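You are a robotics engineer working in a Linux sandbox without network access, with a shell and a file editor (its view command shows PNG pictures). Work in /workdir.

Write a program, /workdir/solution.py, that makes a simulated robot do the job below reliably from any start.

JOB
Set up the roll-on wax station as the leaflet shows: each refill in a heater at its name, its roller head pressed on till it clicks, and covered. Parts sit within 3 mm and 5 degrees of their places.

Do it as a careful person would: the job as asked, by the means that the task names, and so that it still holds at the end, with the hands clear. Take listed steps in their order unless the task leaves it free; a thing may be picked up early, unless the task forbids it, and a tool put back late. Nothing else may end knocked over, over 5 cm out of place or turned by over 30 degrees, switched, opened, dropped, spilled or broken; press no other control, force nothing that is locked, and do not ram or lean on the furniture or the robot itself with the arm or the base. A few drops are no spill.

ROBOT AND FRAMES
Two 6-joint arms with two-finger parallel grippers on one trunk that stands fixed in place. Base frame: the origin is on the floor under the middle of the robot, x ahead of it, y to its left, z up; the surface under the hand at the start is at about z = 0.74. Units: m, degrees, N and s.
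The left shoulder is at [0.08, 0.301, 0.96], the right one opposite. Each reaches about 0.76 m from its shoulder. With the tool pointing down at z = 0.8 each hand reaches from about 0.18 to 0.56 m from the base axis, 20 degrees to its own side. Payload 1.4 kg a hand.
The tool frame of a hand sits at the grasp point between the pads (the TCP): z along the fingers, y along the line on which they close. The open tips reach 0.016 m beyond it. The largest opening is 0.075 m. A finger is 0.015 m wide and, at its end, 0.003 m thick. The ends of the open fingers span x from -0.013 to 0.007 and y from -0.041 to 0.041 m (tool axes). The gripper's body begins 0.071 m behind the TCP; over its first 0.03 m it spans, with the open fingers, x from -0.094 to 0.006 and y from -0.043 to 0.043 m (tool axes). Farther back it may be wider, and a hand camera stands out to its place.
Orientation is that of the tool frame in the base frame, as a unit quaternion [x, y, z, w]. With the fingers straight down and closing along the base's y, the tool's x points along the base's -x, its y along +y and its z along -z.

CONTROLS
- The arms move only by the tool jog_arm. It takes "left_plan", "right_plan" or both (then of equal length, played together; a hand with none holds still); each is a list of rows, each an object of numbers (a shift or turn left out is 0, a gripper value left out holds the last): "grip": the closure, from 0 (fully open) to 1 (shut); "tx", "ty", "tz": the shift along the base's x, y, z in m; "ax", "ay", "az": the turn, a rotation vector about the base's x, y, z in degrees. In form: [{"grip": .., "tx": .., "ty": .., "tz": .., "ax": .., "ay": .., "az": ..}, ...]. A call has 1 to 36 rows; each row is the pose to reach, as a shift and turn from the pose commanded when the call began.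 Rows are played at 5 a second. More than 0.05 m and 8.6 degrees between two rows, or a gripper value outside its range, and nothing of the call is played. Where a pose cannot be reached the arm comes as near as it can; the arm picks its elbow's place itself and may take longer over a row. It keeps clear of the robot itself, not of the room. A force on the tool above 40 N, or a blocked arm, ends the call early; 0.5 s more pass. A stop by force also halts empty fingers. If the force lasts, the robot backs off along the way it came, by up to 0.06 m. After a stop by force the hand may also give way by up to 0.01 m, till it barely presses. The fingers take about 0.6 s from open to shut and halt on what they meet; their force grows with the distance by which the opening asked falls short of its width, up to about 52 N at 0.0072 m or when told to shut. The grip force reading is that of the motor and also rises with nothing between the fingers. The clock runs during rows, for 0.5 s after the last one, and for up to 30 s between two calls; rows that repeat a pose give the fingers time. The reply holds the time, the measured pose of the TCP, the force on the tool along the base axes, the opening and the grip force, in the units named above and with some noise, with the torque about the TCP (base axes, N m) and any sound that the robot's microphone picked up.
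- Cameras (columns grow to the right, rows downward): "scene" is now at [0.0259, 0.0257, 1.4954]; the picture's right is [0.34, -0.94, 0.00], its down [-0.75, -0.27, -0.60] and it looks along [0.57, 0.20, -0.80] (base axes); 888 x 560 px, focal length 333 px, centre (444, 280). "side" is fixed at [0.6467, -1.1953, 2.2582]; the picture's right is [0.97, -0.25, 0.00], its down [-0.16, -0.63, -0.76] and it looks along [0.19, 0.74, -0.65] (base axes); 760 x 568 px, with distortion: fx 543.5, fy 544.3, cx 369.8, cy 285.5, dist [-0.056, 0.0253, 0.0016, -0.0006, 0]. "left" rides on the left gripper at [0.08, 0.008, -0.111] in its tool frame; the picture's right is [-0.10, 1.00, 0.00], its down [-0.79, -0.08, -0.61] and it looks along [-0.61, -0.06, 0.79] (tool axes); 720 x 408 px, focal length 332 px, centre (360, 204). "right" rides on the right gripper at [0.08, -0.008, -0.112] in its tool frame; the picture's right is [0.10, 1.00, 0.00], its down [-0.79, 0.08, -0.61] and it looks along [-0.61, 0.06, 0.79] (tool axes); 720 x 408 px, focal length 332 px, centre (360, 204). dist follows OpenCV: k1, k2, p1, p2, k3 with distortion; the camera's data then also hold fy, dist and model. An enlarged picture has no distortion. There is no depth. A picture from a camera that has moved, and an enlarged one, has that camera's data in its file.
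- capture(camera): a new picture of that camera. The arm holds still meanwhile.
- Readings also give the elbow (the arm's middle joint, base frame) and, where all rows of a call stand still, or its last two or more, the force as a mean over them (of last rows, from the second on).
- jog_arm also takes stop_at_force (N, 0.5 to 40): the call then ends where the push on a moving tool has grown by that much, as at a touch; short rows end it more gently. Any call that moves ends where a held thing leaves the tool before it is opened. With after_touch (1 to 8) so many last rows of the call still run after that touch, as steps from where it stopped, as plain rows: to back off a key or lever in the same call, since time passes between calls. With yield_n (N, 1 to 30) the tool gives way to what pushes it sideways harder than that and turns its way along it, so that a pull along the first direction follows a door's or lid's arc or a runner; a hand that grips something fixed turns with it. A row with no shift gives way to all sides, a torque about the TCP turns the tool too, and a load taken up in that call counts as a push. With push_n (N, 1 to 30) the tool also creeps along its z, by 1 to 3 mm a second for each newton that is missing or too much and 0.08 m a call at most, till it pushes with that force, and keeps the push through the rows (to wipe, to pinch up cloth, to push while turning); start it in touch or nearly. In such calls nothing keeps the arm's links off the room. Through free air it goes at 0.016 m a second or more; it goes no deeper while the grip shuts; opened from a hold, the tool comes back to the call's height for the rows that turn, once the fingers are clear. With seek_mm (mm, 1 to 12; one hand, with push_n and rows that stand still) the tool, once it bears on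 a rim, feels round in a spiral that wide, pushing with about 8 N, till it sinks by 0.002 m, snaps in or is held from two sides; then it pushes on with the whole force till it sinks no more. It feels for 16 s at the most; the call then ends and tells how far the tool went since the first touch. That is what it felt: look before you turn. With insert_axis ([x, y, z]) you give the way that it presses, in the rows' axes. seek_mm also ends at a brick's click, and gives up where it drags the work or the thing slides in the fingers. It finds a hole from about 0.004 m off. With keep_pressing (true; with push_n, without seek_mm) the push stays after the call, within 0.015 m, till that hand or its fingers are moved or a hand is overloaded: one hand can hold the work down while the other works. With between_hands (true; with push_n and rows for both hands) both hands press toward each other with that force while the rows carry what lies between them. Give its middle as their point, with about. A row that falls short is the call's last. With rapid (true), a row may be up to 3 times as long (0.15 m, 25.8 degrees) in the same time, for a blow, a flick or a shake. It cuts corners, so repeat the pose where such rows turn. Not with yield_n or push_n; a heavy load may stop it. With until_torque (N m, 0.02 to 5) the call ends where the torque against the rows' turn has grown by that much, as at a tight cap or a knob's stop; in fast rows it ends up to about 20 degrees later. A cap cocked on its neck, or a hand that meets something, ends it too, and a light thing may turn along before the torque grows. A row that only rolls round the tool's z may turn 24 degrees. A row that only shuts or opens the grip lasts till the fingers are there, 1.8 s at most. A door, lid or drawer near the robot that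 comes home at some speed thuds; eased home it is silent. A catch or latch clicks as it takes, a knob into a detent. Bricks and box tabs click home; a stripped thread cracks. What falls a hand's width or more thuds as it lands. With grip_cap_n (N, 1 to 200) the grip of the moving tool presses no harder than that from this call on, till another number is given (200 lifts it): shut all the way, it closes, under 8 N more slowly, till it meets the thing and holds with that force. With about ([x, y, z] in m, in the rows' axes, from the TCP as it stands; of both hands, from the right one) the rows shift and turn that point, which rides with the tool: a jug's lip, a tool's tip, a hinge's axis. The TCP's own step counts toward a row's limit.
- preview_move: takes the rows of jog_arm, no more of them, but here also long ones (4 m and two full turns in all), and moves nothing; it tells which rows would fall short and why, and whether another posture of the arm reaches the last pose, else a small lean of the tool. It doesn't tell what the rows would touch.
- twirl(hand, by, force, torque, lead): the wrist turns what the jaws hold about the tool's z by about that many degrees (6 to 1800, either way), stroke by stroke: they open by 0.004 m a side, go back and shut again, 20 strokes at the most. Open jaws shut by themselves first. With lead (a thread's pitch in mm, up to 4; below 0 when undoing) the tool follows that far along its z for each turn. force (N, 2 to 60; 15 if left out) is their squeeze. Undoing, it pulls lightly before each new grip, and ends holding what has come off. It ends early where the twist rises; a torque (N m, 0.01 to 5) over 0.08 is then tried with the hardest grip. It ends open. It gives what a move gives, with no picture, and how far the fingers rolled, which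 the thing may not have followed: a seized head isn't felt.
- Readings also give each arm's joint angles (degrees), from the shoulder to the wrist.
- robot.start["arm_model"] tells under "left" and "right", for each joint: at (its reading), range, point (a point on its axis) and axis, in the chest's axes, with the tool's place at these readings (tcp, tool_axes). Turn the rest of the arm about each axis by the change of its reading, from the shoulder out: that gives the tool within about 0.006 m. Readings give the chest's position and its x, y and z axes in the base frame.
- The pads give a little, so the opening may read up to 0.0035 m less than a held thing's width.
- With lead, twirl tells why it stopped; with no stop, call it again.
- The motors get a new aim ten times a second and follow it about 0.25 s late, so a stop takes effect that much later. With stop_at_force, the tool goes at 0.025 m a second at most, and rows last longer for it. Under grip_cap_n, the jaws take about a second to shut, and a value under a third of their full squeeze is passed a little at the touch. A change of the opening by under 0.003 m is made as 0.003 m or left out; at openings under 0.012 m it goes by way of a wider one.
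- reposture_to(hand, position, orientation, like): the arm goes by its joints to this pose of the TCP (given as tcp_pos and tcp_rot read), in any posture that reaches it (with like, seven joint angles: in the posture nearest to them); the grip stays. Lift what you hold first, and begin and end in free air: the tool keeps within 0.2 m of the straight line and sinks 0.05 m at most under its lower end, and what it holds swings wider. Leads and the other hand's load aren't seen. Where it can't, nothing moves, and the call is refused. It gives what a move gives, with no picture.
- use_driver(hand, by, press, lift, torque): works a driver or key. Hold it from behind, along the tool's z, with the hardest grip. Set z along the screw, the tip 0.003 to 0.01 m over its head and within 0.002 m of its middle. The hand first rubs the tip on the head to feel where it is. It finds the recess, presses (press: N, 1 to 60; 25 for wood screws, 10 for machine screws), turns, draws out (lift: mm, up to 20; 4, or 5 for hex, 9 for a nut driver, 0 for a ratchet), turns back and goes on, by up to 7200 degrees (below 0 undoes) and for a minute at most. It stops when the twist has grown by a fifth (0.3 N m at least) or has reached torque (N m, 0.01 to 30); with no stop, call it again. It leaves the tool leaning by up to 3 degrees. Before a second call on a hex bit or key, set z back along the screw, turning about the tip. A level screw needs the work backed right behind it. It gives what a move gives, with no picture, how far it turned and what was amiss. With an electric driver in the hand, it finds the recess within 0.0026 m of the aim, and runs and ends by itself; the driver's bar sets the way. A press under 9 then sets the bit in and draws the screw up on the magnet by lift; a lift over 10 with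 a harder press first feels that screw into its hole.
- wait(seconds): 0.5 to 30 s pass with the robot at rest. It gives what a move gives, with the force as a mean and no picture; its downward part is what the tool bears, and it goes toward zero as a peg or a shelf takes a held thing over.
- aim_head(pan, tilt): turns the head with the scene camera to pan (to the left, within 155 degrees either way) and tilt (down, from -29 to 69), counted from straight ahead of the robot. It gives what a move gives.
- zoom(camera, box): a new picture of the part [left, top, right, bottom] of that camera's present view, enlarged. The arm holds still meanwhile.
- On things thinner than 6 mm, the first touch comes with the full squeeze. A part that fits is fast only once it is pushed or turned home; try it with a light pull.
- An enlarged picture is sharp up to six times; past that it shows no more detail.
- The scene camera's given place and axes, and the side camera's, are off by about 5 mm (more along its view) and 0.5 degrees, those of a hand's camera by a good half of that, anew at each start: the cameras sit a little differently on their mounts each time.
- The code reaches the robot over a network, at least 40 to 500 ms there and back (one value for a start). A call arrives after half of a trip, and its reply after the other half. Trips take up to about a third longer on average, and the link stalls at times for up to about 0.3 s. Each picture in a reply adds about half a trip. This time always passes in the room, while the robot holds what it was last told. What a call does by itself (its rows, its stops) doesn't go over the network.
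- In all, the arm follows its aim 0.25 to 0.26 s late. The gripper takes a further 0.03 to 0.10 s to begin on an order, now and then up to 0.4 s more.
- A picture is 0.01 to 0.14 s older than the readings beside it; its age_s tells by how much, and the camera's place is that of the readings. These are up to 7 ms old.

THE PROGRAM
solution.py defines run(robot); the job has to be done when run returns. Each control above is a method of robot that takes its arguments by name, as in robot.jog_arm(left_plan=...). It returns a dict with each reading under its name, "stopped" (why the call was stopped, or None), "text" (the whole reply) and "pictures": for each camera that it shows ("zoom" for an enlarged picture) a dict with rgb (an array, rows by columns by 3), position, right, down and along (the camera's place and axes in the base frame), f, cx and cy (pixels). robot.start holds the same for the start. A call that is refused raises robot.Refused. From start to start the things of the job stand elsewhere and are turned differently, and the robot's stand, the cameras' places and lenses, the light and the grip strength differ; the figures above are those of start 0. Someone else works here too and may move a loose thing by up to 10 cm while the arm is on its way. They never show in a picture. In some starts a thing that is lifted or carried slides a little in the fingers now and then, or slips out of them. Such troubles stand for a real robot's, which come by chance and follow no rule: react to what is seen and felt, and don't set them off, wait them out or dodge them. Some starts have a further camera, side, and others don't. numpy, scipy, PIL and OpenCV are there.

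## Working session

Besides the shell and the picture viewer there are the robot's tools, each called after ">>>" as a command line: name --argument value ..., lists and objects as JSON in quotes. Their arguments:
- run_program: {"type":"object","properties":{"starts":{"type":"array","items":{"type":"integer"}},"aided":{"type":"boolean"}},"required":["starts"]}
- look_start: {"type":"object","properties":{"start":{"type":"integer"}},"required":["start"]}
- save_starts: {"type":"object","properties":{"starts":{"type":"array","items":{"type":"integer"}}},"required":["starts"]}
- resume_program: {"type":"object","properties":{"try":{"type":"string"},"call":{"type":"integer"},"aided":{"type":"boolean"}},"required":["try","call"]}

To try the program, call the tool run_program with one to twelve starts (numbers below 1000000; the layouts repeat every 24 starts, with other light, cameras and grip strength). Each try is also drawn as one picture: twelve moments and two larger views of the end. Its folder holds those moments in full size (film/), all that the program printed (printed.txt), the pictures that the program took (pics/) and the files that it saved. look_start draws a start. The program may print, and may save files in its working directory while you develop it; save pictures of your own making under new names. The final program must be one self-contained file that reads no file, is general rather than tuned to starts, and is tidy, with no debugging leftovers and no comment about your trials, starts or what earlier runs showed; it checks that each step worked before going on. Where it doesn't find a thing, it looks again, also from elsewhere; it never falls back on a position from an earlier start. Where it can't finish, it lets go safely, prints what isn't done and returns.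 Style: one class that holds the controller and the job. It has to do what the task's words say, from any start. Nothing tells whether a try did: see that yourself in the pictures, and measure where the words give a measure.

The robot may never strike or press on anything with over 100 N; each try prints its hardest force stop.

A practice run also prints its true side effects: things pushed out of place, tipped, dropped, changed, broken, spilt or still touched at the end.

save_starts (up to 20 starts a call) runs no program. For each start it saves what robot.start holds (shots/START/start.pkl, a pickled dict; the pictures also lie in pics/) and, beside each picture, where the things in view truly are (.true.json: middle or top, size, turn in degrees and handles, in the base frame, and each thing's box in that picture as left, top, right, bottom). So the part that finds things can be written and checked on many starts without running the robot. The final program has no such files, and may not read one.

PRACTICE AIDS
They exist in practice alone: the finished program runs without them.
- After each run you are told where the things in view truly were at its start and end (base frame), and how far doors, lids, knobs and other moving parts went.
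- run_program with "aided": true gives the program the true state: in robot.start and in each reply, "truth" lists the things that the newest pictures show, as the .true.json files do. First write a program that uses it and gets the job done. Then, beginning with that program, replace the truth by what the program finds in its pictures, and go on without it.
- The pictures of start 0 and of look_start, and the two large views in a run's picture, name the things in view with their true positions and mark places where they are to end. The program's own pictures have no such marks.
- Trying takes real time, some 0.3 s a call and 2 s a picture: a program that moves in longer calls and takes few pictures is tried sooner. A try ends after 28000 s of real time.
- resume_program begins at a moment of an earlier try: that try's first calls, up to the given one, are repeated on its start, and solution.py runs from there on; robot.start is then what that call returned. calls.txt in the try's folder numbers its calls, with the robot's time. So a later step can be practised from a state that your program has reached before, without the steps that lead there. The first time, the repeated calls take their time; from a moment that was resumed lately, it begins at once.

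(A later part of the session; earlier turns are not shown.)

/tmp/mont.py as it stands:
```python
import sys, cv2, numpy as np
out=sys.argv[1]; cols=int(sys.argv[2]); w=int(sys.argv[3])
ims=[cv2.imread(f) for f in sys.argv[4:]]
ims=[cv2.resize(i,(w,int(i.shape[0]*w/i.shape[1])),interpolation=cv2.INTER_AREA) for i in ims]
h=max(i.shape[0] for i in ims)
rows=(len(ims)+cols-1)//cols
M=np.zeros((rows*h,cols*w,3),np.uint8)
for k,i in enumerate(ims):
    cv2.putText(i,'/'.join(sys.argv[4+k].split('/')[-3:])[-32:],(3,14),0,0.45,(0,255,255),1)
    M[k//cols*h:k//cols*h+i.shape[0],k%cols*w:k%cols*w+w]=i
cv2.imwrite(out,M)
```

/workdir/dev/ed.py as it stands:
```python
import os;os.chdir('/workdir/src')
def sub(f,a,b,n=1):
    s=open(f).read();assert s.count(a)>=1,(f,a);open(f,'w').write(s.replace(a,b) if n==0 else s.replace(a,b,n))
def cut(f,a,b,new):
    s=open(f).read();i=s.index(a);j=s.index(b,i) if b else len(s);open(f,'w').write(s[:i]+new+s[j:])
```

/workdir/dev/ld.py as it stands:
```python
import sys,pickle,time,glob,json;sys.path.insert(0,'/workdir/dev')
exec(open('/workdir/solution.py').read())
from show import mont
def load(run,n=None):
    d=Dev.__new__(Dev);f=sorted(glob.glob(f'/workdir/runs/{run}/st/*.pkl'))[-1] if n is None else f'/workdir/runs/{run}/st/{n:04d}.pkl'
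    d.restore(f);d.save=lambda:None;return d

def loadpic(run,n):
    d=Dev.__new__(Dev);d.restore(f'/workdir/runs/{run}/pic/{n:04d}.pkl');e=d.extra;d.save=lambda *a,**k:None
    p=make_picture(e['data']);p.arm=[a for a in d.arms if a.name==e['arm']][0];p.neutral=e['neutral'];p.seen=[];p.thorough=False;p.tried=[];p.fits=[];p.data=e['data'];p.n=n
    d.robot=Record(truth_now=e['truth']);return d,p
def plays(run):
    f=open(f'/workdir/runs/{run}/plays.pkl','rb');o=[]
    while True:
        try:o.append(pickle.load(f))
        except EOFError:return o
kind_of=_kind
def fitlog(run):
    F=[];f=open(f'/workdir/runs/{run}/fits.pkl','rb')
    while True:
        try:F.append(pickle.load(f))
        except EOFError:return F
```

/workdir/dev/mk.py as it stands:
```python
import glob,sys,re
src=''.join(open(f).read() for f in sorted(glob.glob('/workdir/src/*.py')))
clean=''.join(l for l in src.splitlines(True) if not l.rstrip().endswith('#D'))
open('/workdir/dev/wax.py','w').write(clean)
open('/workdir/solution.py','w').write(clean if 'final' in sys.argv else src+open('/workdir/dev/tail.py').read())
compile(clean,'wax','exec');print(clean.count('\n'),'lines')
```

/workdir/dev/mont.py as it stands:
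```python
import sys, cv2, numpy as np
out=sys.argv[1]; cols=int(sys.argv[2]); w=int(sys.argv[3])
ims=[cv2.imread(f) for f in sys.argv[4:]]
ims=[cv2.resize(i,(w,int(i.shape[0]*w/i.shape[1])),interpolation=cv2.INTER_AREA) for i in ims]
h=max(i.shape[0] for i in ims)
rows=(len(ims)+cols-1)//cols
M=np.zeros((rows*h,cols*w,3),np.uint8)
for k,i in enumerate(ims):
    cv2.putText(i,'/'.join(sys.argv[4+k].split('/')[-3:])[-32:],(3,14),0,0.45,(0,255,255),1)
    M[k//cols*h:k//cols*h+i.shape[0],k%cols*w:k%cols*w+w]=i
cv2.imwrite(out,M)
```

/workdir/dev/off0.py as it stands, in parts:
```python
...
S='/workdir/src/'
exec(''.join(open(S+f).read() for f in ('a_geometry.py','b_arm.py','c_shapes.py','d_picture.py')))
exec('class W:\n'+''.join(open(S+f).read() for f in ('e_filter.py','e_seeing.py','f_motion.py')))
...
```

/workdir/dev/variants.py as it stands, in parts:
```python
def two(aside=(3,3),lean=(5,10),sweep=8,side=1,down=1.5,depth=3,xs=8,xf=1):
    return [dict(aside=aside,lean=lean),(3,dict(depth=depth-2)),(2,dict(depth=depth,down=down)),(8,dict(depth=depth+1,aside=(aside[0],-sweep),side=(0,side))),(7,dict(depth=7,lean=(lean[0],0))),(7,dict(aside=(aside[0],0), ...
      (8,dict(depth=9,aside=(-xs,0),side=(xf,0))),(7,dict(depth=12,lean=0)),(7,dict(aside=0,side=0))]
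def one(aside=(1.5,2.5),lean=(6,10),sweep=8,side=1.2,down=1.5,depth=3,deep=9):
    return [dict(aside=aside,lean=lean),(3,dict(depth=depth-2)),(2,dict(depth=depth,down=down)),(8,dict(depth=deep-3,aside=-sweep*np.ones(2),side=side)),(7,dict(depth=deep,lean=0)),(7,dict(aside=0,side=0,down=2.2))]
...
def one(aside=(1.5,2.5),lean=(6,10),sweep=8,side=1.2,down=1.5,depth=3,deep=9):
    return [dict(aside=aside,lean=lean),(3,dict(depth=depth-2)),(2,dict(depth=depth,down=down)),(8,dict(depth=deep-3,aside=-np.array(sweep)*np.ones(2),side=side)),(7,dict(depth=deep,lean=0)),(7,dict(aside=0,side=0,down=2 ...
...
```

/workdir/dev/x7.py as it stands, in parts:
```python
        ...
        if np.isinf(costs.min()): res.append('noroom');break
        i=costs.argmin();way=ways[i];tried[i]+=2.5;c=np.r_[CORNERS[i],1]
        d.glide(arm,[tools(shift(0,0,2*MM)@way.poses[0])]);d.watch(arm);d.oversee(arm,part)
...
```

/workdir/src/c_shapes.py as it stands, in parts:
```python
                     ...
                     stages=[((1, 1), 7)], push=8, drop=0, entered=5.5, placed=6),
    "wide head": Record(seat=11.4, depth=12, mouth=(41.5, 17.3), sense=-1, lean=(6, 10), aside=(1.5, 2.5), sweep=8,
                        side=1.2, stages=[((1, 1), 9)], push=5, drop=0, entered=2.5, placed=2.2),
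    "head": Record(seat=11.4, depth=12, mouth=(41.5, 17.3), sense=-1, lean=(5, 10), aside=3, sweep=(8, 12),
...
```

>>> resume_program --try "034_start48" --call 577 --aided true

```text
start 48: the program ran to its end; ended at 1733 s after 160 calls; force stops 0; side effects: wax cover0 is still touched; picture: runs/037_start48/film.png
truly, at the start (base frame, m): wax heater dock middle [0.486, 0.042, 0.759], turned -8.0 degrees; heater sleeve middle [0.493, 0.363, 0.798], turned -71.0 degrees; honey wax refill middle [0.501, -0.137, 0.807], turned -88.0 degrees; roller cover middle [0.362, 0.498, 0.76], turned -136.0 degrees; heater sleeve middle [0.39, 0.268, 0.798], turned -162.0 degrees; rose wax refill middle [0.547, -0.212, 0.807], turned -93.0 degrees; roller cover middle [0.36, 0.444, 0.76], turned 39.0 degrees; heater sleeve middle [0.581, 0.348, 0.798], turned 172.0 degrees; aloe wax refill middle [0.491, -0.288, 0.807], turned -84.0 degrees; roller cover middle [0.413, 0.35, 0.76], turned -91.0 degrees; wide roller head middle [0.343, -0.241, 0.751], turned 76.0 degrees; medium roller head middle [0.395, -0.14, 0.759], turned 75.0 degrees; narrow roller head middle [0.451, -0.196, 0.759], turned 83.0 degrees; right wax station board middle [0.492, -0.209, 0.748], turned -93.0 degrees; left wax station board middle [0.475, 0.403, 0.744], turned -80.0 degrees
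truly, at the end (base frame, m): wax heater dock middle [0.486, 0.042, 0.759], turned -8.0 degrees; heater sleeve middle [0.487, 0.048, 0.804], turned -7.0 degrees; honey wax refill middle [0.401, 0.059, 0.825], turned -8.0 degrees; roller cover middle [0.419, 0.037, 0.956], turned 173.0 degrees; heater sleeve middle [0.402, 0.059, 0.804], turned -8.0 degrees; rose wax refill middle [0.488, 0.047, 0.825], turned -7.0 degrees; roller cover middle [0.487, 0.046, 0.902], turned 173.0 degrees; heater sleeve middle [0.571, 0.037, 0.804], turned 172.0 degrees; aloe wax refill middle [0.571, 0.037, 0.825], turned -8.0 degrees; roller cover middle [0.57, 0.036, 0.902], turned 172.0 degrees; wide roller head middle [0.401, 0.059, 0.893], turned 172.0 degrees; medium roller head middle [0.488, 0.047, 0.893], turned 173.0 degrees; narrow roller head middle [0.571, 0.037, 0.893], turned 172.0 degrees; right wax station board middle [0.492, -0.209, 0.748], turned -93.0 degrees; wax station leaflet middle [0.76, 0.132, 0.873], turned -86.0 degrees; left wax station board middle [0.475, 0.403, 0.744], turned -80.0 degrees
[597 1486s]    row 3 cmd [ 3.  5. 14.] head [-0.  1. -0.] rel [ 3.  4. 12.] t9/5 y-1
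[599 1488s]    row 5 cmd [ 3.  5. 12.] head [-0.  1. -0.] rel [ 3.  4. 11.] t9/5 y-1
[601 1491s]    row 13 cmd [-7. -9.  9.] head [ -6. -12.   2.] rel [ 3.  3. 11.] t10/12 y-2
[603 1494s]    row 20 cmd [ -8. -12.   3.] head [ -8. -12.   2.] rel [-1. -1.  5.] t2/12 y1
[605 1496s]    row 27 cmd [0. 0. 3.] head [ 1.  2. -0.] rel [ 0. -2.  1.] t3/3 y0
[610 1504s] o8,12f1.2,2 ['c0+'] dock [0.486, 0.042, 0.759]
[719 1703s] o8,12f1.2,2 ['c0 1,-1,12', 'c1+', 'c2+', 'c0 1,-2,12', 'c1+', 'c2+', 'c3 -2,1,12', 'c3 -2,2,12', 'c3 -2,2,12', 'c0 4,3,15'] dock [0.486, 0.042, 0.759]
[737 1733s] call last):
  File "solution.py", line 2095, in <lambda>
    if len(how)>1: d.run=lambda:exec(open(how[1]).read(),dict(globals(),d=d))
                                ~~~~^^^^^^^^^^^^^^^^^^^^^^^^^^^^^^^^^^^^^^^^^
  File "<string>", line 30, in <module>
  File "solution.py", line 1428, in settle
    raise Setback(f"the {arm.name} arm does not reach")
<run_path>.Setback: the left arm does not reach

[737 1733s] end [3, 4, 4] cpu 45.4
```

```bash
cd /workdir && cat dev/cov.py dev/rate.py; python3 dev/cov.py '03[1-6]*' | tail -60
```

```text
exec(open('/workdir/dev/ld.py').read())
import re
rows=[]
for g in sys.argv[1:]:
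  for f in sorted(glob.glob(f'/workdir/runs/{g}/log.txt')):
    run=f.split('/')[3];k=None;F={e['n']:e for e in fitlog(run)}
    for l in open(f):
        m=re.match(r'\[(\d+) \d+s\] plan (.*?) \[.*(left|right) (FINAL|stage).*w(\d+) tilt pick (\S+) put (\S+)',l)
        if m: k=m if m[2]=='cover' else None
        if not k: continue
        m=re.match(r'\[(\d+).*ready \[.*?\] \[(.*?)\] \[(.*?)\] \[(.*?)\] lag \[(.*?)\] T\[(.*?)\] y(\S+) t(\S+)',l)
        if m: r=m
        m=re.match(r'\[(\d+).*blind \[(.*?)\] \[(.*?)\] lag \[(.*?)\] T\[(.*?)\] y(\S+) t(\S+)',l)
        if m and float(m[7])<90:
            A=lambda s:np.array(s.replace(',',' ').split(),float)
            try: d,p=loadpic(run,max(n for n in F if n<=int(r[1])))
            except Exception: continue
            H=[t for n in F if abs(n-int(m[1]))<6 for t in F[n]['truth'] if 'head' in t['name']]
            if not H: continue
            h=min(H,key=lambda t:norm(A(m[5])-t['centre']));name=h['name'].split()[0];lean=A(r[2]);corner=tuple(np.sign(lean).astype(int).tolist())
            W=entry(name+' head',corner).poses[0];head=d.find(name+' head')[0];R=d.where(head)[:3,:3]
            est=twist(np.r_[A(r[3])*MM,radians(A(r[4]))]);mid=SHAPES['cover'].middle
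            true=(A(r[6])-h['centre']-[0,0,.0085])@R*1000;e=(apply(est,mid[None])[0]-mid)*1000;w=(apply(W,mid[None])[0]-mid)*1000
            end=(A(m[5])-h['centre']-[0,0,.0085])@R*1000;c=np.r_[corner,1]
            yaw=(float(r[7])-h['yaw']+90)%180-90
            rows.append((end[2]<2.5,name,run[1:].replace('_start',':'),int(m[1]),k[3][0],k[5],k[7],np.round(h['centre'][0]*100),(true-w)*c,(true-e)*c,end*c,yaw))
rows.sort(key=lambda r:(r[1],r[0]))
for r in rows: print('+' if r[0] else '-',r[1][0],'%6s'%r[2],r[3],r[4],r[5],'%3s'%r[6],'x%d'%r[7],'off %3d%3d%4d'%tuple(r[8].round()),' err%3d%3d%3d'%tuple(r[9].round()),'' if r[0] else ' end%3d%3d%3d'%tuple(r[10].round()),'y%d'%r[11])
import sys,re,glob,collections
for g in sys.argv[1:]:
  S=collections.defaultdict(list)
  for f in sorted(glob.glob(f'/workdir/runs/{g}/log.txt')):
    k=None
    for l in open(f):
        m=re.match(r'\[(\d+) \d+s\] plan (.*?) \[.*(left|right) (FINAL|stage).*w(\d+) tilt pick (\S+) put (\S+)',l)
        if m and m[4]=='FINAL': k=m[2].split()[-1];S[k].append('')
        m=re.search(r'straight \[(.*?)\](.*)',l)
        if m and k and not re.search(r't1\d\d',m[2]): S[k][-1]+='+' if float(m[1].split()[2])<dict(sleeve=20.5,refill=84.5,head=5.5,cover=2.5)[k] else '-'
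  print(g,{k:dict(collections.Counter(v)) for k,v in S.items()})
- m  34:49 592 r 25  45 x55 off   7  6  -3  err  6  6 -2  end  1  1 11 y0
- m  34:49 604 r 25  45 x55 off   7  0  -2  err  7  0 -1  end  2  3 13 y1
- m  34:49 618 r 25  45 x54 off  -1  2   1  err -1  1  1  end  4  3 12 y0
+ m  32:33 562 l 25  40 x54 off   0 -1  -1  err  0 -2  0  y1
+ m  32:50 543 l 25 -15 x45 off  -2  0  -4  err -3  0 -1  y1
+ m  32:53 496 l 49  45 x56 off   0  1   0  err -1  0  0  y1
+ m  32:56 486 l 49  25 x50 off   1  1  -6  err -1  0  0  y-1
+ m  33:25 533 l 25  45 x54 off   1 -1  -2  err  1 -2 -1  y-2
+ m  33:34 689 l 49  45 x48 off   3 -2  -1  err  3 -2 -1  y-1
+ m  33:55 607 l 25  40 x54 off   0  0  -1  err  0 -1  0  y0
+ m  33:57 630 l 25  40 x54 off  -3 -2  -1  err -2 -2  0  y0
+ m  34:48 572 l 49 -20 x49 off   1  0  -1  err  1  0  0  y0
+ m  34:52 841 r 25  10 x50 off   2  0  -1  err  1 -1  0  y0
+ m  34:81 597 l 25  40 x54 off  -1  4  -4  err -2  4 -2  y0
+ m  34:82 758 l 49  45 x48 off   0  0  -2  err  1 -1  0  y0
- n  32:53 531 r 49  35 x48 off   2  1  -1  err  1 -1  0  end  0  4 12 y-1
- n  33:34 652 r 25  30 x57 off   1  0  -1  err  1  0 -1  end  1  0 12 y-1
- n  33:55 559 l 49  65 x62 off   0 -2   0  err  0  0  0  end  0  0  3 y2
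- n  33:55 569 l 49  65 x62 off   0 -2  -2  err  0 -1  0  end -4 -4 13 y1
- n  34:48 535 l 25  40 x58 off   7  1  -4  err  8  0 -2  end  5  4 14 y-2
- n  34:49 559 r 25  45 x63 off   0  0  -2  err  1 -1  0  end -5 -2 12 y-1
- n  34:82 588 r 25  30 x57 off   4  3  -3  err  3  2 -1  end  5  3 12 y-1
- n  34:82 599 r 25  30 x56 off   0  2   0  err -1  1  0  end  2  1 12 y0
- n  34:82 613 r 25  30 x56 off   2 -1 -14  err  2 -1  0  end  1 -1  5 y0
- n  34:82 649 r 25  30 x56 off   0  1  -1  err -1  0 -1  end  0  0 12 y-1
- n  34:82 661 r 25  30 x57 off   0 -1   0  err  0 -1 -1  end  1  0 13 y1
- n  34:82 675 r 25  30 x56 off   1 -1  -2  err -2 -1  0  end -6  1 13 y1
- n  34:82 716 r 25  45 x56 off  -1  2  -5  err -1  1 -2  end -4  1 13 y-2
+ n  32:33 589 l 49  25 x45 off  -3 -2  -2  err -2 -2  0  y0
+ n  32:50 513 l 49  20 x52 off   2 -3   6  err  2 -1  0  y0
+ n  32:53 544 r 49  35 x48 off   2 -1  -3  err  1  0  0  y2
+ n  32:56 510 l 25  15 x49 off   1  1  -2  err  1  1 -1  y-1
+ n  33:25 482 r 25  45 x63 off   0 -1  -3  err  1 -1  0  y-1
+ n  33:34 664 r 25  30 x57 off  -1 -1  -2  err  0  0  0  y0
+ n  33:55 579 l 49  65 x62 off   1  0  -4  err  1  0  0  y0
+ n  33:57 658 l 49  25 x45 off  -3 -1   0  err -1 -2 -1  y0
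+ n  34:48 545 l 25  40 x57 off   0 -1  -2  err  0 -1 -1  y-1
+ n  34:49 569 r 25  45 x63 off  -1  0  -3  err  0 -1  0  y1
+ n  34:52 868 l 49  35 x42 off   1 -2   1  err  1 -3  0  y1
+ n  34:81 622 l 25  25 x45 off  -1  0  -5  err  0 -1  0  y0
+ n  34:82 730 r 25  45 x56 off  -1 -1  -3  err  1 -1 -1  y-1
- w  32:33 521 r 25  50 x62 off   1  1   0  err  0  0  4  end -1  0 10 y0
- w  32:50 567 l 49  10 x39 off   1 -2   1  err  0 -2  0  end  1  0 12 y-1
- w  33:25 561 l 25  30 x46 off  -3 -1  -2  err -2  0 -2  end -2  0 12 y-1
- w  33:34 714 l 49  35 x40 off   0 -1  -1  err  1 -1  0  end  0  0  3 y-1
- w  34:48 596 l 25  10 x40 off   1 -1   2  err  0 -1  0  end  2  2 12 y-1
- w  34:48 608 l 25  10 x40 off   1  0  -2  err  0  0 -2  end  2  1 12 y-1
- w  34:48 617 l 25  10 x40 off   1  1   1  err  0  0  0  end  1  2 13 y1
+ w  32:33 530 r 25  50 x62 off   1 -1  -2  err  2  0 -1  y0
+ w  32:50 577 l 49  10 x39 off   0  0   0  err  1  0  0  y1
+ w  32:53 468 l 49  55 x63 off   0  0  -4  err  1  0  0  y-2
+ w  32:56 456 r 49  35 x50 off   1  0  -1  err  1  1  0  y1
+ w  33:25 570 l 25  30 x46 off   0  1   0  err  0  1  0  y2
+ w  33:34 727 l 49  35 x40 off   2  0  -1  err  2 -1  0  y1
+ w  33:55 631 l 49  25 x45 off   1  2   1  err  0  1  0  y1
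+ w  33:57 602 r 25  50 x62 off   0 -1  -2  err  1 -1 -2  y1
+ w  34:48 652 l 49   5 x40 off   1 -1   1  err  0  0  0  y0
+ w  34:52 818 r 25  45 x58 off   1 -1   1  err  2 -1 -1  y0
+ w  34:81 568 r 25  45 x62 off   0  1  -5  err -1  0  0  y2
+ w  34:82 781 l 49  35 x40 off   2  1  -2  err  2  1 -1  y-1
```

```bash
cd /workdir && grep -v "adopt?\|      pic" runs/037_start48/log.txt | cut -c1-220 | tail -60
```

```text
[577 1453s] plan cover [38. 50. 74.] up 1.0 left FINAL cost 0.4 w25 tilt pick 12 put 10
[579 1460s] reconsider cover 0.96/1.00 m53 > 0.96/1.00 m53 c0.53 dz1.00
[587 1471s] grasp [1.  0.8 0.2] [-0.3  0.2 -0. ] 24.6
[597 1486s]    row 3 cmd [ 3.  5. 14.] head [-0.  1. -0.] rel [ 3.  4. 12.] t9/5 y-1
[599 1488s]    row 5 cmd [ 3.  5. 12.] head [-0.  1. -0.] rel [ 3.  4. 11.] t9/5 y-1
[601 1491s]    row 13 cmd [-7. -9.  9.] head [ -6. -12.   2.] rel [ 3.  3. 11.] t10/12 y-2
[603 1494s]    row 20 cmd [ -8. -12.   3.] head [ -8. -12.   2.] rel [-1. -1.  5.] t2/12 y1
[605 1496s]    row 27 cmd [0. 0. 3.] head [ 1.  2. -0.] rel [ 0. -2.  1.] t3/3 y0
[608 1500s]    straight [ 0.9 -0.9  0.5] [ 0.9 -1.7  0.2] lag [-0.  -0.4 -0.2  0.2 -0.  -0.3] T[0.402, 0.06, 0.903] y173 t3
[610 1504s] o8,12f1.2,2 ['c0+'] dock [0.486, 0.042, 0.759]
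[617 1518s]    straight [ 1.  -1.3 11.8] [1.  1.3 0.4] lag [-0.3  1.   0.3 -0.5 -0.3  0.4] T[0.402, 0.06, 0.914] y173 t2
[626 1536s]    straight [-0.6  1.2  0.7] [-0.5  0.8 -0.1] lag [ 0.2 -0.2 -0.4  0.6 -0.3  0.1] T[0.404, 0.059, 0.902] y173 t0
[635 1554s]    straight [ 0.5 -0.9  0.7] [-0.4  0.3  0.1] lag [ 0.1 -0.1 -0.6  0.8 -0.3 -0.2] T[0.403, 0.061, 0.902] y173 t1
[644 1572s]    straight [ 1.2 -0.9 12.3] [2.4 1.9 0.1] lag [-0.2  0.8  0.4 -0.5  0.4 -0.1] T[0.403, 0.058, 0.914] y173 t2
[657 1594s]    straight [-0.9  0.7  0.6] [-0.3  0.4 -0.1] lag [ 0.3 -0.3 -0.1 -0.2 -0.4 -0.4] T[0.404, 0.059, 0.902] y173 t0
[669 1615s]    straight [ 0.5 -0.4  0.6] [-0.5  0.5  0.1] lag [ 0.3 -0.3 -0.2  0.6 -0.8 -0.4] T[0.403, 0.061, 0.902] y174 t1
[675 1625s] TEXT ['left hand out of reach, approached as far as the arm can: row 1 (row 1: joint 4 at its end (1 is at the shoulder); short by 0.004 m and 1.0 degrees)'] {}
[677 1627s] TEXT ['left hand out of reach, approached as far as the arm can: row 1 (row 1: joint 4 at its end (1 is at the shoulder); short by 0.004 m and 1.0 degrees)'] {}
[682 1638s]    straight [ 1.5  1.4 12.5] [ 1.1  1.3 -1.2] lag [ 1.   4.3 -5.3  4.9 -1.2  1.2] T[0.4, 0.058, 0.914] y172 t2
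[693 1657s]    straight [ 1.3  3.  12.4] [ 0.3  1.2 -1.5] lag [ 1.   3.8 -4.5  4.  -1.3  1.1] T[0.4, 0.057, 0.914] y172 t1
[704 1677s]    straight [ 1.2  2.3 12.5] [ 0.8  0.9 -1.5] lag [ 1.   3.7 -4.3  4.3 -1.3  1.2] T[0.401, 0.057, 0.914] y172 t2
[717 1700s]    straight [ 3.4  3.3 16.1] [ 0.9  9.5 -1.1] lag [ 1.   3.7 -3.8  5.1 -1.5  1.1] T[0.407, 0.054, 0.918] y173 t5
[719 1703s] o8,12f1.2,2 ['c0 1,-1,12', 'c1+', 'c2+', 'c0 1,-2,12', 'c1+', 'c2+', 'c3 -2,1,12', 'c3 -2,2,12', 'c3 -2,2,12', 'c0 4,3,15'] dock [0.486, 0.042, 0.759]
[730 1722s]    straight [ 0.2 -0.3  1. ] [-0.2  0.6  0.1] lag [ 0.9  2.4 -4.9  5.3 -1.6  1.1] T[0.403, 0.059, 0.903] y173 t2
[737 1733s] call last):
  File "solution.py", line 2095, in <lambda>
    if len(how)>1: d.run=lambda:exec(open(how[1]).read(),dict(globals(),d=d))
                                ~~~~^^^^^^^^^^^^^^^^^^^^^^^^^^^^^^^^^^^^^^^^^
  File "<string>", line 30, in <module>
  File "solution.py", line 1428, in settle
    raise Setback(f"the {arm.name} arm does not reach")
<run_path>.Setback: the left arm does not reach

[737 1733s] end [3, 4, 4] cpu 45.4
```

```bash
cd /workdir && sed -i 's/tried\[i\]+=2.5;/tried[i]+=1.5;tried*=k%3<2;/' dev/x7.py && cat >> dev/variants.py <<'E'
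VARIANTS=[('o12f2',one(sweep=12,side=2),1,True),('o12f2',one(sweep=12,side=2),12,False),('o12f3',one(sweep=(10,12),side=(3,2.5)),9,False),('two',two(aside=(1.5,2.5),lean=(6,10),sweep=12,side=2,xs=10,xf=2.5),9,False),('base',one(),6,False)]
E
```

```text
(no output)
```

>>> resume_program --try "034_start48" --call 577 --aided true

```text
start 48: the program ran to its end; ended at 2049 s after 312 calls; force stops 0; side effects: wax cover0 is still touched; picture: runs/038_start48/film.png
truly, at the start (base frame, m): wax heater dock middle [0.486, 0.042, 0.759], turned -8.0 degrees; heater sleeve middle [0.493, 0.363, 0.798], turned -71.0 degrees; honey wax refill middle [0.501, -0.137, 0.807], turned -88.0 degrees; roller cover middle [0.362, 0.498, 0.76], turned -136.0 degrees; heater sleeve middle [0.39, 0.268, 0.798], turned -162.0 degrees; rose wax refill middle [0.547, -0.212, 0.807], turned -93.0 degrees; roller cover middle [0.36, 0.444, 0.76], turned 39.0 degrees; heater sleeve middle [0.581, 0.348, 0.798], turned 172.0 degrees; aloe wax refill middle [0.491, -0.288, 0.807], turned -84.0 degrees; roller cover middle [0.413, 0.35, 0.76], turned -91.0 degrees; wide roller head middle [0.343, -0.241, 0.751], turned 76.0 degrees; medium roller head middle [0.395, -0.14, 0.759], turned 75.0 degrees; narrow roller head middle [0.451, -0.196, 0.759], turned 83.0 degrees; right wax station board middle [0.492, -0.209, 0.748], turned -93.0 degrees; left wax station board middle [0.475, 0.403, 0.744], turned -80.0 degrees
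truly, at the end (base frame, m): wax heater dock middle [0.486, 0.042, 0.759], turned -8.0 degrees; heater sleeve middle [0.487, 0.048, 0.804], turned -7.0 degrees; honey wax refill middle [0.403, 0.059, 0.825], turned -7.0 degrees; roller cover middle [0.406, 0.058, 0.933], turned 173.0 degrees; heater sleeve middle [0.403, 0.06, 0.804], turned -7.0 degrees; rose wax refill middle [0.488, 0.047, 0.825], turned -7.0 degrees; roller cover middle [0.487, 0.046, 0.902], turned 173.0 degrees; heater sleeve middle [0.571, 0.036, 0.804], turned 172.0 degrees; aloe wax refill middle [0.571, 0.037, 0.825], turned -8.0 degrees; roller cover middle [0.57, 0.036, 0.902], turned 172.0 degrees; wide roller head middle [0.403, 0.059, 0.893], turned 174.0 degrees; medium roller head middle [0.488, 0.047, 0.893], turned 173.0 degrees; narrow roller head middle [0.571, 0.037, 0.893], turned 172.0 degrees; right wax station board middle [0.492, -0.209, 0.748], turned -93.0 degrees; wax station leaflet middle [0.76, 0.132, 0.873], turned -86.0 degrees; left wax station board middle [0.475, 0.403, 0.744], turned -80.0 degrees
[597 1484s]    row 3 cmd [ 3.  5. 14.] head [0. 0. 0.] rel [ 3.  5. 14.] t10/5 y-1
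[599 1486s]    row 5 cmd [ 3.  5. 12.] head [-0.  1. -0.] rel [ 4.  4. 11.] t10/5 y-1
[601 1488s]    row 13 cmd [-11.  -9.   9.] head [ -8. -12.   2.] rel [-0.  1. 11.] t10/12 y0
[603 1491s]    row 20 cmd [-12. -12.   3.] head [-12. -12.   3.] rel [-1. -1.  4.] t1/12 y1
[605 1494s]    row 27 cmd [0. 0. 3.] head [-0.  2. -0.] rel [ 0. -1.  1.] t2/4 y0
[610 1501s] o12f2 ['c0+'] dock [0.486, 0.042, 0.759]
[726 1715s] o12f2 ['c0+', 'c1+', 'c2+', 'c0+', 'c1+', 'c2+', 'c0+', 'c1+', 'c2+', 'c0+', 'c3+', 'c1+'] dock [0.486, 0.042, 0.759]
[808 1868s] o12f3 ['c3 0,1,12', 'c0+', 'c1+', 'c0 -2,-1,3', 'c3+', 'c1+', 'c0+', 'c3+', 'c2+'] dock [0.486, 0.042, 0.759]
[889 2049s] two ['c0+', 'c2+', 'c1 4,0,6', 'c0+', 'c2+', 'c1 4,0,8', 'c0+', 'c1 4,0,8', 'noroom'] dock [0.486, 0.042, 0.759]
[889 2049s] base ['noroom'] dock [0.486, 0.042, 0.759]
[889 2049s] end [3, 4, 4] cpu 71.4
```

```bash
cd /workdir/src && python3 - <<'E'
exec(open('../dev/ed.py').read())
sub('c_shapes.py','''aside=(1.5, 2.5), sweep=8,
                        side=1.2, stages''','''aside=(1.5, 2.5), sweep=12,
                        side=2, stages''')
E
cd .. && python3 dev/mk.py && grep -v "      pic" runs/034_start49/log.txt | awk -F'[][ ]' '/^\[/{n=$2} n>=620 && n<=720' | cut -c1-170 | grep -v "hover\|ready\|blind"; ls runs/034_start49/pics | awk -F_ '$1>=620 && $1<=720' | tr '\n' ' '; ls runs/034_start49/pics | tail -3; cat dev/ld.py
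```

```text
1965 lines
[620 1584s]    straight [-4.7 -3.7 12.8] [-0.8  0.9 -0.2] lag [-0.3  0.4  0.4  2.8  0.6 -0.3] T[0.548, -0.057, 0.914] y0 t1
[622 1586s] TROUBLE the cover does not go in
[622 1586s] SETBACK the cover does not go in
[623 1589s] plan cover [55. -6. 96.] up 1.0 right stage [ 42. -22.  75.] cost 2.8 w25 tilt pick 59 put 32
[632 1614s] adopt? cover [ 42. -22.  75.] 0.84 1.00 c0.66 up1.0 m39
[632 1614s] plan cover [ 42. -22.  74.] up 1.0 right FINAL cost 1.2 w49 tilt pick -23 put -25
[634 1622s] reconsider cover 0.96/1.00 m35 > 0.96/1.00 m35 c0.75 dz1.00
[640 1631s] grasp [ 0.2 -0.7  0.1] [ 0.2 -0.1  0.3] 49.0
[641 1633s] STOP stopped in row 5 (right hand): the held thing left the tool; the commanded pose is now the measured one
[641 1633s] SETBACK the cover has slipped from the fingers
[646 1643s] adopt? cover [ 43. -24.  75.] 0.82 1.00 c0.66 up1.0 m43
[646 1643s] plan cover [ 43. -24.  74.] up 1.0 right FINAL cost 1.2 w49 tilt pick -25 put -25
[649 1651s] anchored [ 0.1  0.   0.  -0.  -0.   0.1] clock: 1651.3
left_tcp_pos: [0.2959, 0.4365, 1.0404]
left_tc
[651 1657s] reconsider cover 0.93/1.00 m32 > 0.93/1.00 m32 c0.57 dz1.00
[657 1666s] grasp [ 1.6  1.5 -3.4] [ 0.6 -0.3  0.1] 48.7
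[670 1691s]    straight [ 5.1  0.3 19.5] [-7.7  0.7  0.8] lag [ 0.2  1.2  0.1 -0.5 -3.7 -0.2] T[0.54, -0.053, 0.921] y0 t177
[683 1715s]    straight [ 0.7 -3.5 19. ] [-3.8  0.1 -0. ] lag [ 0.3  0.9  0.8 -0.9 -2.9 -0. ] T[0.543, -0.055, 0.92] y-1 t178
[693 1735s]    straight [ 4.4  0.6 19.6] [-7.2  0.5  0.2] lag [ 0.   0.8  0.9 -1.2 -3.3 -0.1] T[0.541, -0.052, 0.921] y-1 t177
[695 1738s] TROUBLE the cover does not go in
[695 1738s] SETBACK the cover does not go in
[697 1741s] plan cover [54. -5. 96.] up 1.0 right stage [ 47. -29.  75.] cost 3.4 w49 tilt pick -28 put 3
[706 1769s] adopt? cover [ 47. -30.  76.] 0.94 1.00 c0.75 up1.0 m61
[706 1769s] plan cover [ 47. -30.  75.] up 1.0 right FINAL cost 1.2 w25 tilt pick 30 put 30
[708 1775s] reconsider cover 0.95/1.00 m52 > 0.95/1.00 m52 c0.56 dz1.00
[713 1784s] grasp [-2.7  2.3 -1.2] [-0.3 -0.4 -0.5] 24.5
620_zoom.json 620_zoom.png 623_zoom.json 623_zoom.png 625_right.json 625_right.png 627_right.json 627_right.png 629_right.json 629_right.png 632_right.json 632_right.png 634_right.json 634_right.png 635_zoom.json 635_zoom.png 637_right.json 637_right.png 638_zoom.json 638_zoom.png 642_right.json 642_right.png 643_zoom.json 643_zoom.png 645_zoom.json 645_zoom.png 647_right.json 647_right.png 648_zoom.json 648_zoom.png 655_right.json 655_right.png 656_zoom.json 656_zoom.png 658_zoom.json 658_zoom.png 660_right.json 660_right.png 661_zoom.json 661_zoom.png 669_right.json 669_right.png 670_zoom.json 670_zoom.png 672_zoom.json 672_zoom.png 675_right.json 675_right.png 681_right.json 681_right.png 682_zoom.json 682_zoom.png 684_right.json 684_right.png 686_right.json 686_right.png 689_right.json 689_right.png 696_right.json 696_right.png 697_zoom.json 697_zoom.png 702_right.json 702_right.png 704_right.json 704_right.png 707_right.json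 707_right.png 710_right.json 710_right.png 712_right.json 712_right.png 713_zoom.json 713_zoom.png 715_right.json 715_right.png 716_zoom.json 716_zoom.png 720_right.json 720_right.png 995_right.png
996_zoom.json
996_zoom.png
import sys,pickle,time,glob,json;sys.path.insert(0,'/workdir/dev')
exec(open('/workdir/solution.py').read())
from show import mont
def load(run,n=None):
    d=Dev.__new__(Dev);f=sorted(glob.glob(f'/workdir/runs/{run}/st/*.pkl'))[-1] if n is None else f'/workdir/runs/{run}/st/{n:04d}.pkl'
    d.restore(f);d.save=lambda:None;return d

def loadpic(run,n):
    d=Dev.__new__(Dev);d.restore(f'/workdir/runs/{run}/pic/{n:04d}.pkl');e=d.extra;d.save=lambda *a,**k:None
    p=make_picture(e['data']);p.arm=[a for a in d.arms if a.name==e['arm']][0];p.neutral=e['neutral'];p.seen=[];p.thorough=False;p.tried=[];p.fits=[];p.data=e['data'];p.n=n
    d.robot=Record(truth_now=e['truth']);return d,p
def plays(run):
    f=open(f'/workdir/runs/{run}/plays.pkl','rb');o=[]
    while True:
        try:o.append(pickle.load(f))
        except EOFError:return o
kind_of=_kind
def fitlog(run):
    F=[];f=open(f'/workdir/runs/{run}/fits.pkl','rb')
    while True:
        try:F.append(pickle.load(f))
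        except EOFError:return F
```

```bash
cd /workdir/runs/034_start49/pics && python3 ../../../dev/mont.py /tmp/m.png 3 600 623_zoom.png 625_right.png 629_right.png 635_zoom.png 638_zoom.png 643_zoom.png 697_zoom.png 702_right.png 704_right.png; cat /workdir/dev/tail.py
```

```text
# ---- development harness
import pickle, time, traceback, os, sys
np.set_printoptions(precision=1, suppress=True, linewidth=220)
def _kind(n):
    for k in ('dock','sleeve','cover','board','leaflet'):
        if k in n and 'gift' not in n: return k
    for k in ('wide','medium','narrow'):
        if k in n: return k+' head'
    if 'refill' in n: return n.split()[0]+' refill'
DROPS=[]
if os.path.exists('/workdir/dev/drops.py') and 'start' in os.getcwd(): DROPS=eval(open('/workdir/dev/drops.py').read()).get(int(os.getcwd().split('start')[-1].split('_')[0]),[])
class Dev(WaxStation):
    calls=0;clock=0;last=None;log=None
    def note(self,*a,loud=False):
        line='[%d %.0fs] '%(self.calls,self.clock)+' '.join('%.1f'%x if isinstance(x,float) else str(x) for x in a)
        if loud or not Dev.log: print(line,flush=True)
        if Dev.log: Dev.log.write(line+'\n');Dev.log.flush()
    def call(self,control,**k):
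        r=super().call(control,**k);self.calls+=1;self.clock=r.get('clock',0)
        if r['stopped']: self.note('STOP',r['stopped'][:110],loud=True)
        snd=[l for l in r['text'].split('\n') if any(w in l for w in('sound','click','thud','short','heard'))]
        if snd: self.note('TEXT',snd,{k:v for k,v in r.items() if 'heard' in k})
        return r
    def play(self,arm,commands,opening=None,**o):
        who=[f.name for f in traceback.extract_stack(limit=5)]
        if arm.load and 'go_above' in who and len(commands)>8:
            hit=[x for x in DROPS if x[0] in arm.load.kind and x[2] in who]
            if hit:
                DROPS.remove(hit[0]);n=max(1,int(len(commands)*hit[0][1]));self.note('PRACTICE DROP',hit[0],loud=True)
                super().play(arm,commands[:n],opening=arm.opening+.012);super().play(arm,[arm.command]*3,opening=0)
        return super().play(arm,commands,opening,**o)
    def pick(self,step):
        super().pick(step);part,arm=step.part,step.arm;foot=self.where(part)[:3,3]
        if step.skew: self.note('PINCHED',np.degrees(step.skew),step.width/MM,arm.opening/MM,untwist(inv(PADS)@part.local@step.grasp@PADS)*np.repeat([1000,57],3),self.truth_of(part),loud=True)
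        for x in [x for x in DROPS if x[0] in part.kind and x[2]=='dock' and step.final][:1]:
            DROPS.remove(x);dock=self.find('dock')[0];dock.local=shift(*x[1][:2],0)@dock.local@turn(2,radians(x[1][2]));self.note('PRACTICE DOCK SHIFT',x,loud=True)
        hit=[x for x in DROPS if x[0] in part.kind and x[2]=='tip' and norm((foot-arm.base[:3,3])[:2])>x[3] and self.where(part)[2,2]>.9]
        if hit:
            DROPS.remove(hit[0]);radial=unit((foot-arm.base[:3,3])*[1,1,0])
            self.glide(arm,[pose(place=foot-.03*UP)@twist(np.r_[0,0,0,radial*radians(hit[0][1])])@pose(place=-foot)@self.where(arm)])
            self.unload(arm);self.grip(arm,OPENING);self.lift(arm,.08);part.lost=True;raise Setback('PRACTICE TIP')
    def played(self,arm,path,r):
        n=arm.name
        if Dev.log: pickle.dump(dict(n=self.calls,arm=n,path=path,q=arm.joints,load=arm.load and arm.load.kind,F=r[n+'_ft_force'],T=r[n+'_torque'],mean=r.get(n+'_mean force'),stopped=r['stopped'],who=[f.name for f in traceback.extract_stack(limit=6)][:-2],t=r['clock']),open('plays.pkl','ab'))
    def photograph(self,arm,thing=None):
        self.flush();p=super().photograph(arm,thing);self.calls+=1;p.n=self.calls;p.data=self.robot.picture;p.tried=[];p.fits=[];self.last=p
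        if Dev.log: self.save('pic',dict(data=p.data,arm=arm.name,neutral=p.neutral,truth=self.robot.truth_now))
        return p
    def fit(self,picture,thing,slack=0,leeway=None):
        f=super().fit(picture,thing,slack,leeway)
        if f and leeway is None: picture.tried.append((thing,f))
        return f
    def accept(self,picture,thing,fit):
        super().accept(picture,thing,fit);picture.fits.append((thing,fit))
    def flush(self):
        p=self.last;self.last=None
        if p is None or not Dev.log: return
        os.makedirs('ov',exist_ok=True);cv2.imwrite('ov/%04d.jpg'%p.n,self.overlay(p)[...,::-1])
        Dev.log.write('      pic %d %s: '%(p.n,p.arm.name)+'; '.join('%s%s %.2f/%.2f/%.1f'%('+' if any(f is g for _,g in p.fits) else '',t.kind[:4],f.support,f.shown,f.surprise) for t,f in p.tried+[x for x in p.fits if not any(x[1] is y[1] for y in p.tried)] if f.shown>.25)+'\n')
        pickle.dump(dict(n=p.n,arm=p.arm.name,q=p.state[0],cmd=p.state[1],load=p.state[2],mount=p.arm.mount,truth=p.state[3],fits=[(t.kind,f.view,f.doubt,f.support,f.shown,held) for (t,f),held in zip(p.fits,[t.kind==p.state[2] for t,f in p.fits])]),open('fits.pkl','ab'))
    def overlay(self,p):
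        im=p.data['rgb'].copy();ok=[t for t,f in p.fits]
        for t,f in p.fits+list({id(t):(t,f) for t,f in p.tried if not any(t is u for u in ok)}.values()):
            good=any(t is u for u in ok)
            for q,e in zip(f.pixels,f.each): cv2.circle(im,(int(q[0]*16),int(q[1]*16)),9,((0,255,0) if good else (255,255,0)) if e>.5 else (255,0,0),-1,cv2.LINE_AA,4)
            if not good: cv2.putText(im,'%s %.2f %.2f %.1f'%(t.kind[:6],f.support,f.shown,f.surprise),tuple(f.pixels.mean(0).astype(int).tolist()),0,.4,(255,255,0))
        return im
    def truth_of(self,part):
        c=apply(self.where(part),part.shape.middle[None])[0];T=[t for t in self.robot.truth_now if _kind(t['name'])==part.kind]
        if not T: return ''
        t=min(T,key=lambda t:norm(c-t['centre']));return 'T%s y%.0f t%.0f'%(t['centre'],t['yaw'],t['tilt'])
    def foot(self,tag,part,seat,step):
        f=untwist(inv(self.where(seat.parent)@seat.local)@self.where(part)@step.flip);arm=step.arm
        self.note('  ',tag,f[:3]/MM,np.degrees(f[3:]),'lag',np.degrees(arm.command-arm.joints),self.truth_of(part))
    def survey(self):
        super().survey();self.note('survey: missing',[k for k in KINDS if self.missing(k)],'cpu',time.process_time())
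    def save(self,folder='st',extra=None):
        if not Dev.log: return
        if extra: p=self.last;p.state=(p.arm.joints.copy(),p.arm.command.copy(),p.arm.load and p.arm.load.kind,extra['truth'])
        else: self.flush()
        os.makedirs(folder,exist_ok=True);d={k:v for k,v in self.__dict__.items() if k not in('robot','last','run','survey')};d['extra']=extra
        sh={id(v):k for k,v in SHAPES.items()}
        class P(pickle.Pickler):
            def persistent_id(s,o): return sh.get(id(o))
        P(open(folder+'/%04d.pkl'%self.calls,'wb')).dump(d)
    def restore(self,path):
        class U(pickle.Unpickler):
            def persistent_load(s,k): return SHAPES[k]
        self.__dict__.update(U(open(path,'rb')).load())
        for a in self.arms:
            if len(a.error)==30: a.error=np.insert(a.error,24,[0,0,0]);a.slots=np.insert(a.slots,24,self.new_slots(np.eye(3)*9e-8))
    def plan(self,parts,seat):
        self.save();s=super().plan(parts,seat)
        self.note('plan',s.part.kind,np.round(self.where(s.part)[:3,3]*100),'up %.1f'%self.where(s.part)[2,2],s.arm.name,'FINAL' if s.final else 'stage %s'%np.round(s.place[:3,3]*100),'cost %.1f w%.0f'%(s.cost,s.width*1000),
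            'tilt pick %.0f put %.0f'%tuple(np.degrees(np.arccos(-np.clip((P@s.grasp)[2,2],-1,1)))*-np.sign((P@s.grasp)[2,0]) for P in(self.where(s.part),s.place@s.flip)));return s
class Tap:
    def __init__(s,r): s.r=r;s.start=r.start;s.Refused=r.Refused;s.truth_now=[]
    def __getattr__(s,k):
        f=getattr(s.r,k)
        def g(**a):
            r=f(**a);s.truth_now=r.get('truth') or s.truth_now
            if r.get('pictures'): s.picture=list(r['pictures'].values())[-1]
            return r
        return g
def run(robot):
    tap=Tap(robot);Dev.log=open('log.txt','w')
    if robot.start.get('clock',1)>0:
        how=open('/workdir/dev/resume.txt').read().split();d=Dev.__new__(Dev);d.robot=tap;d.restore(how[0]);d.survey=lambda:None;exec(open('/workdir/dev/patch_old.py').read(),globals());patch(d)
        if len(how)>1: d.run=lambda:exec(open(how[1]).read(),dict(globals(),d=d))
    else: d=Dev(tap)
    try: d.run()
    except Exception: d.note(traceback.format_exc(limit=-3)[-400:],loud=True)
    d.flush();d.note('end',[len(s) for s in d.stacks],'cpu',time.process_time(),loud=True)
```

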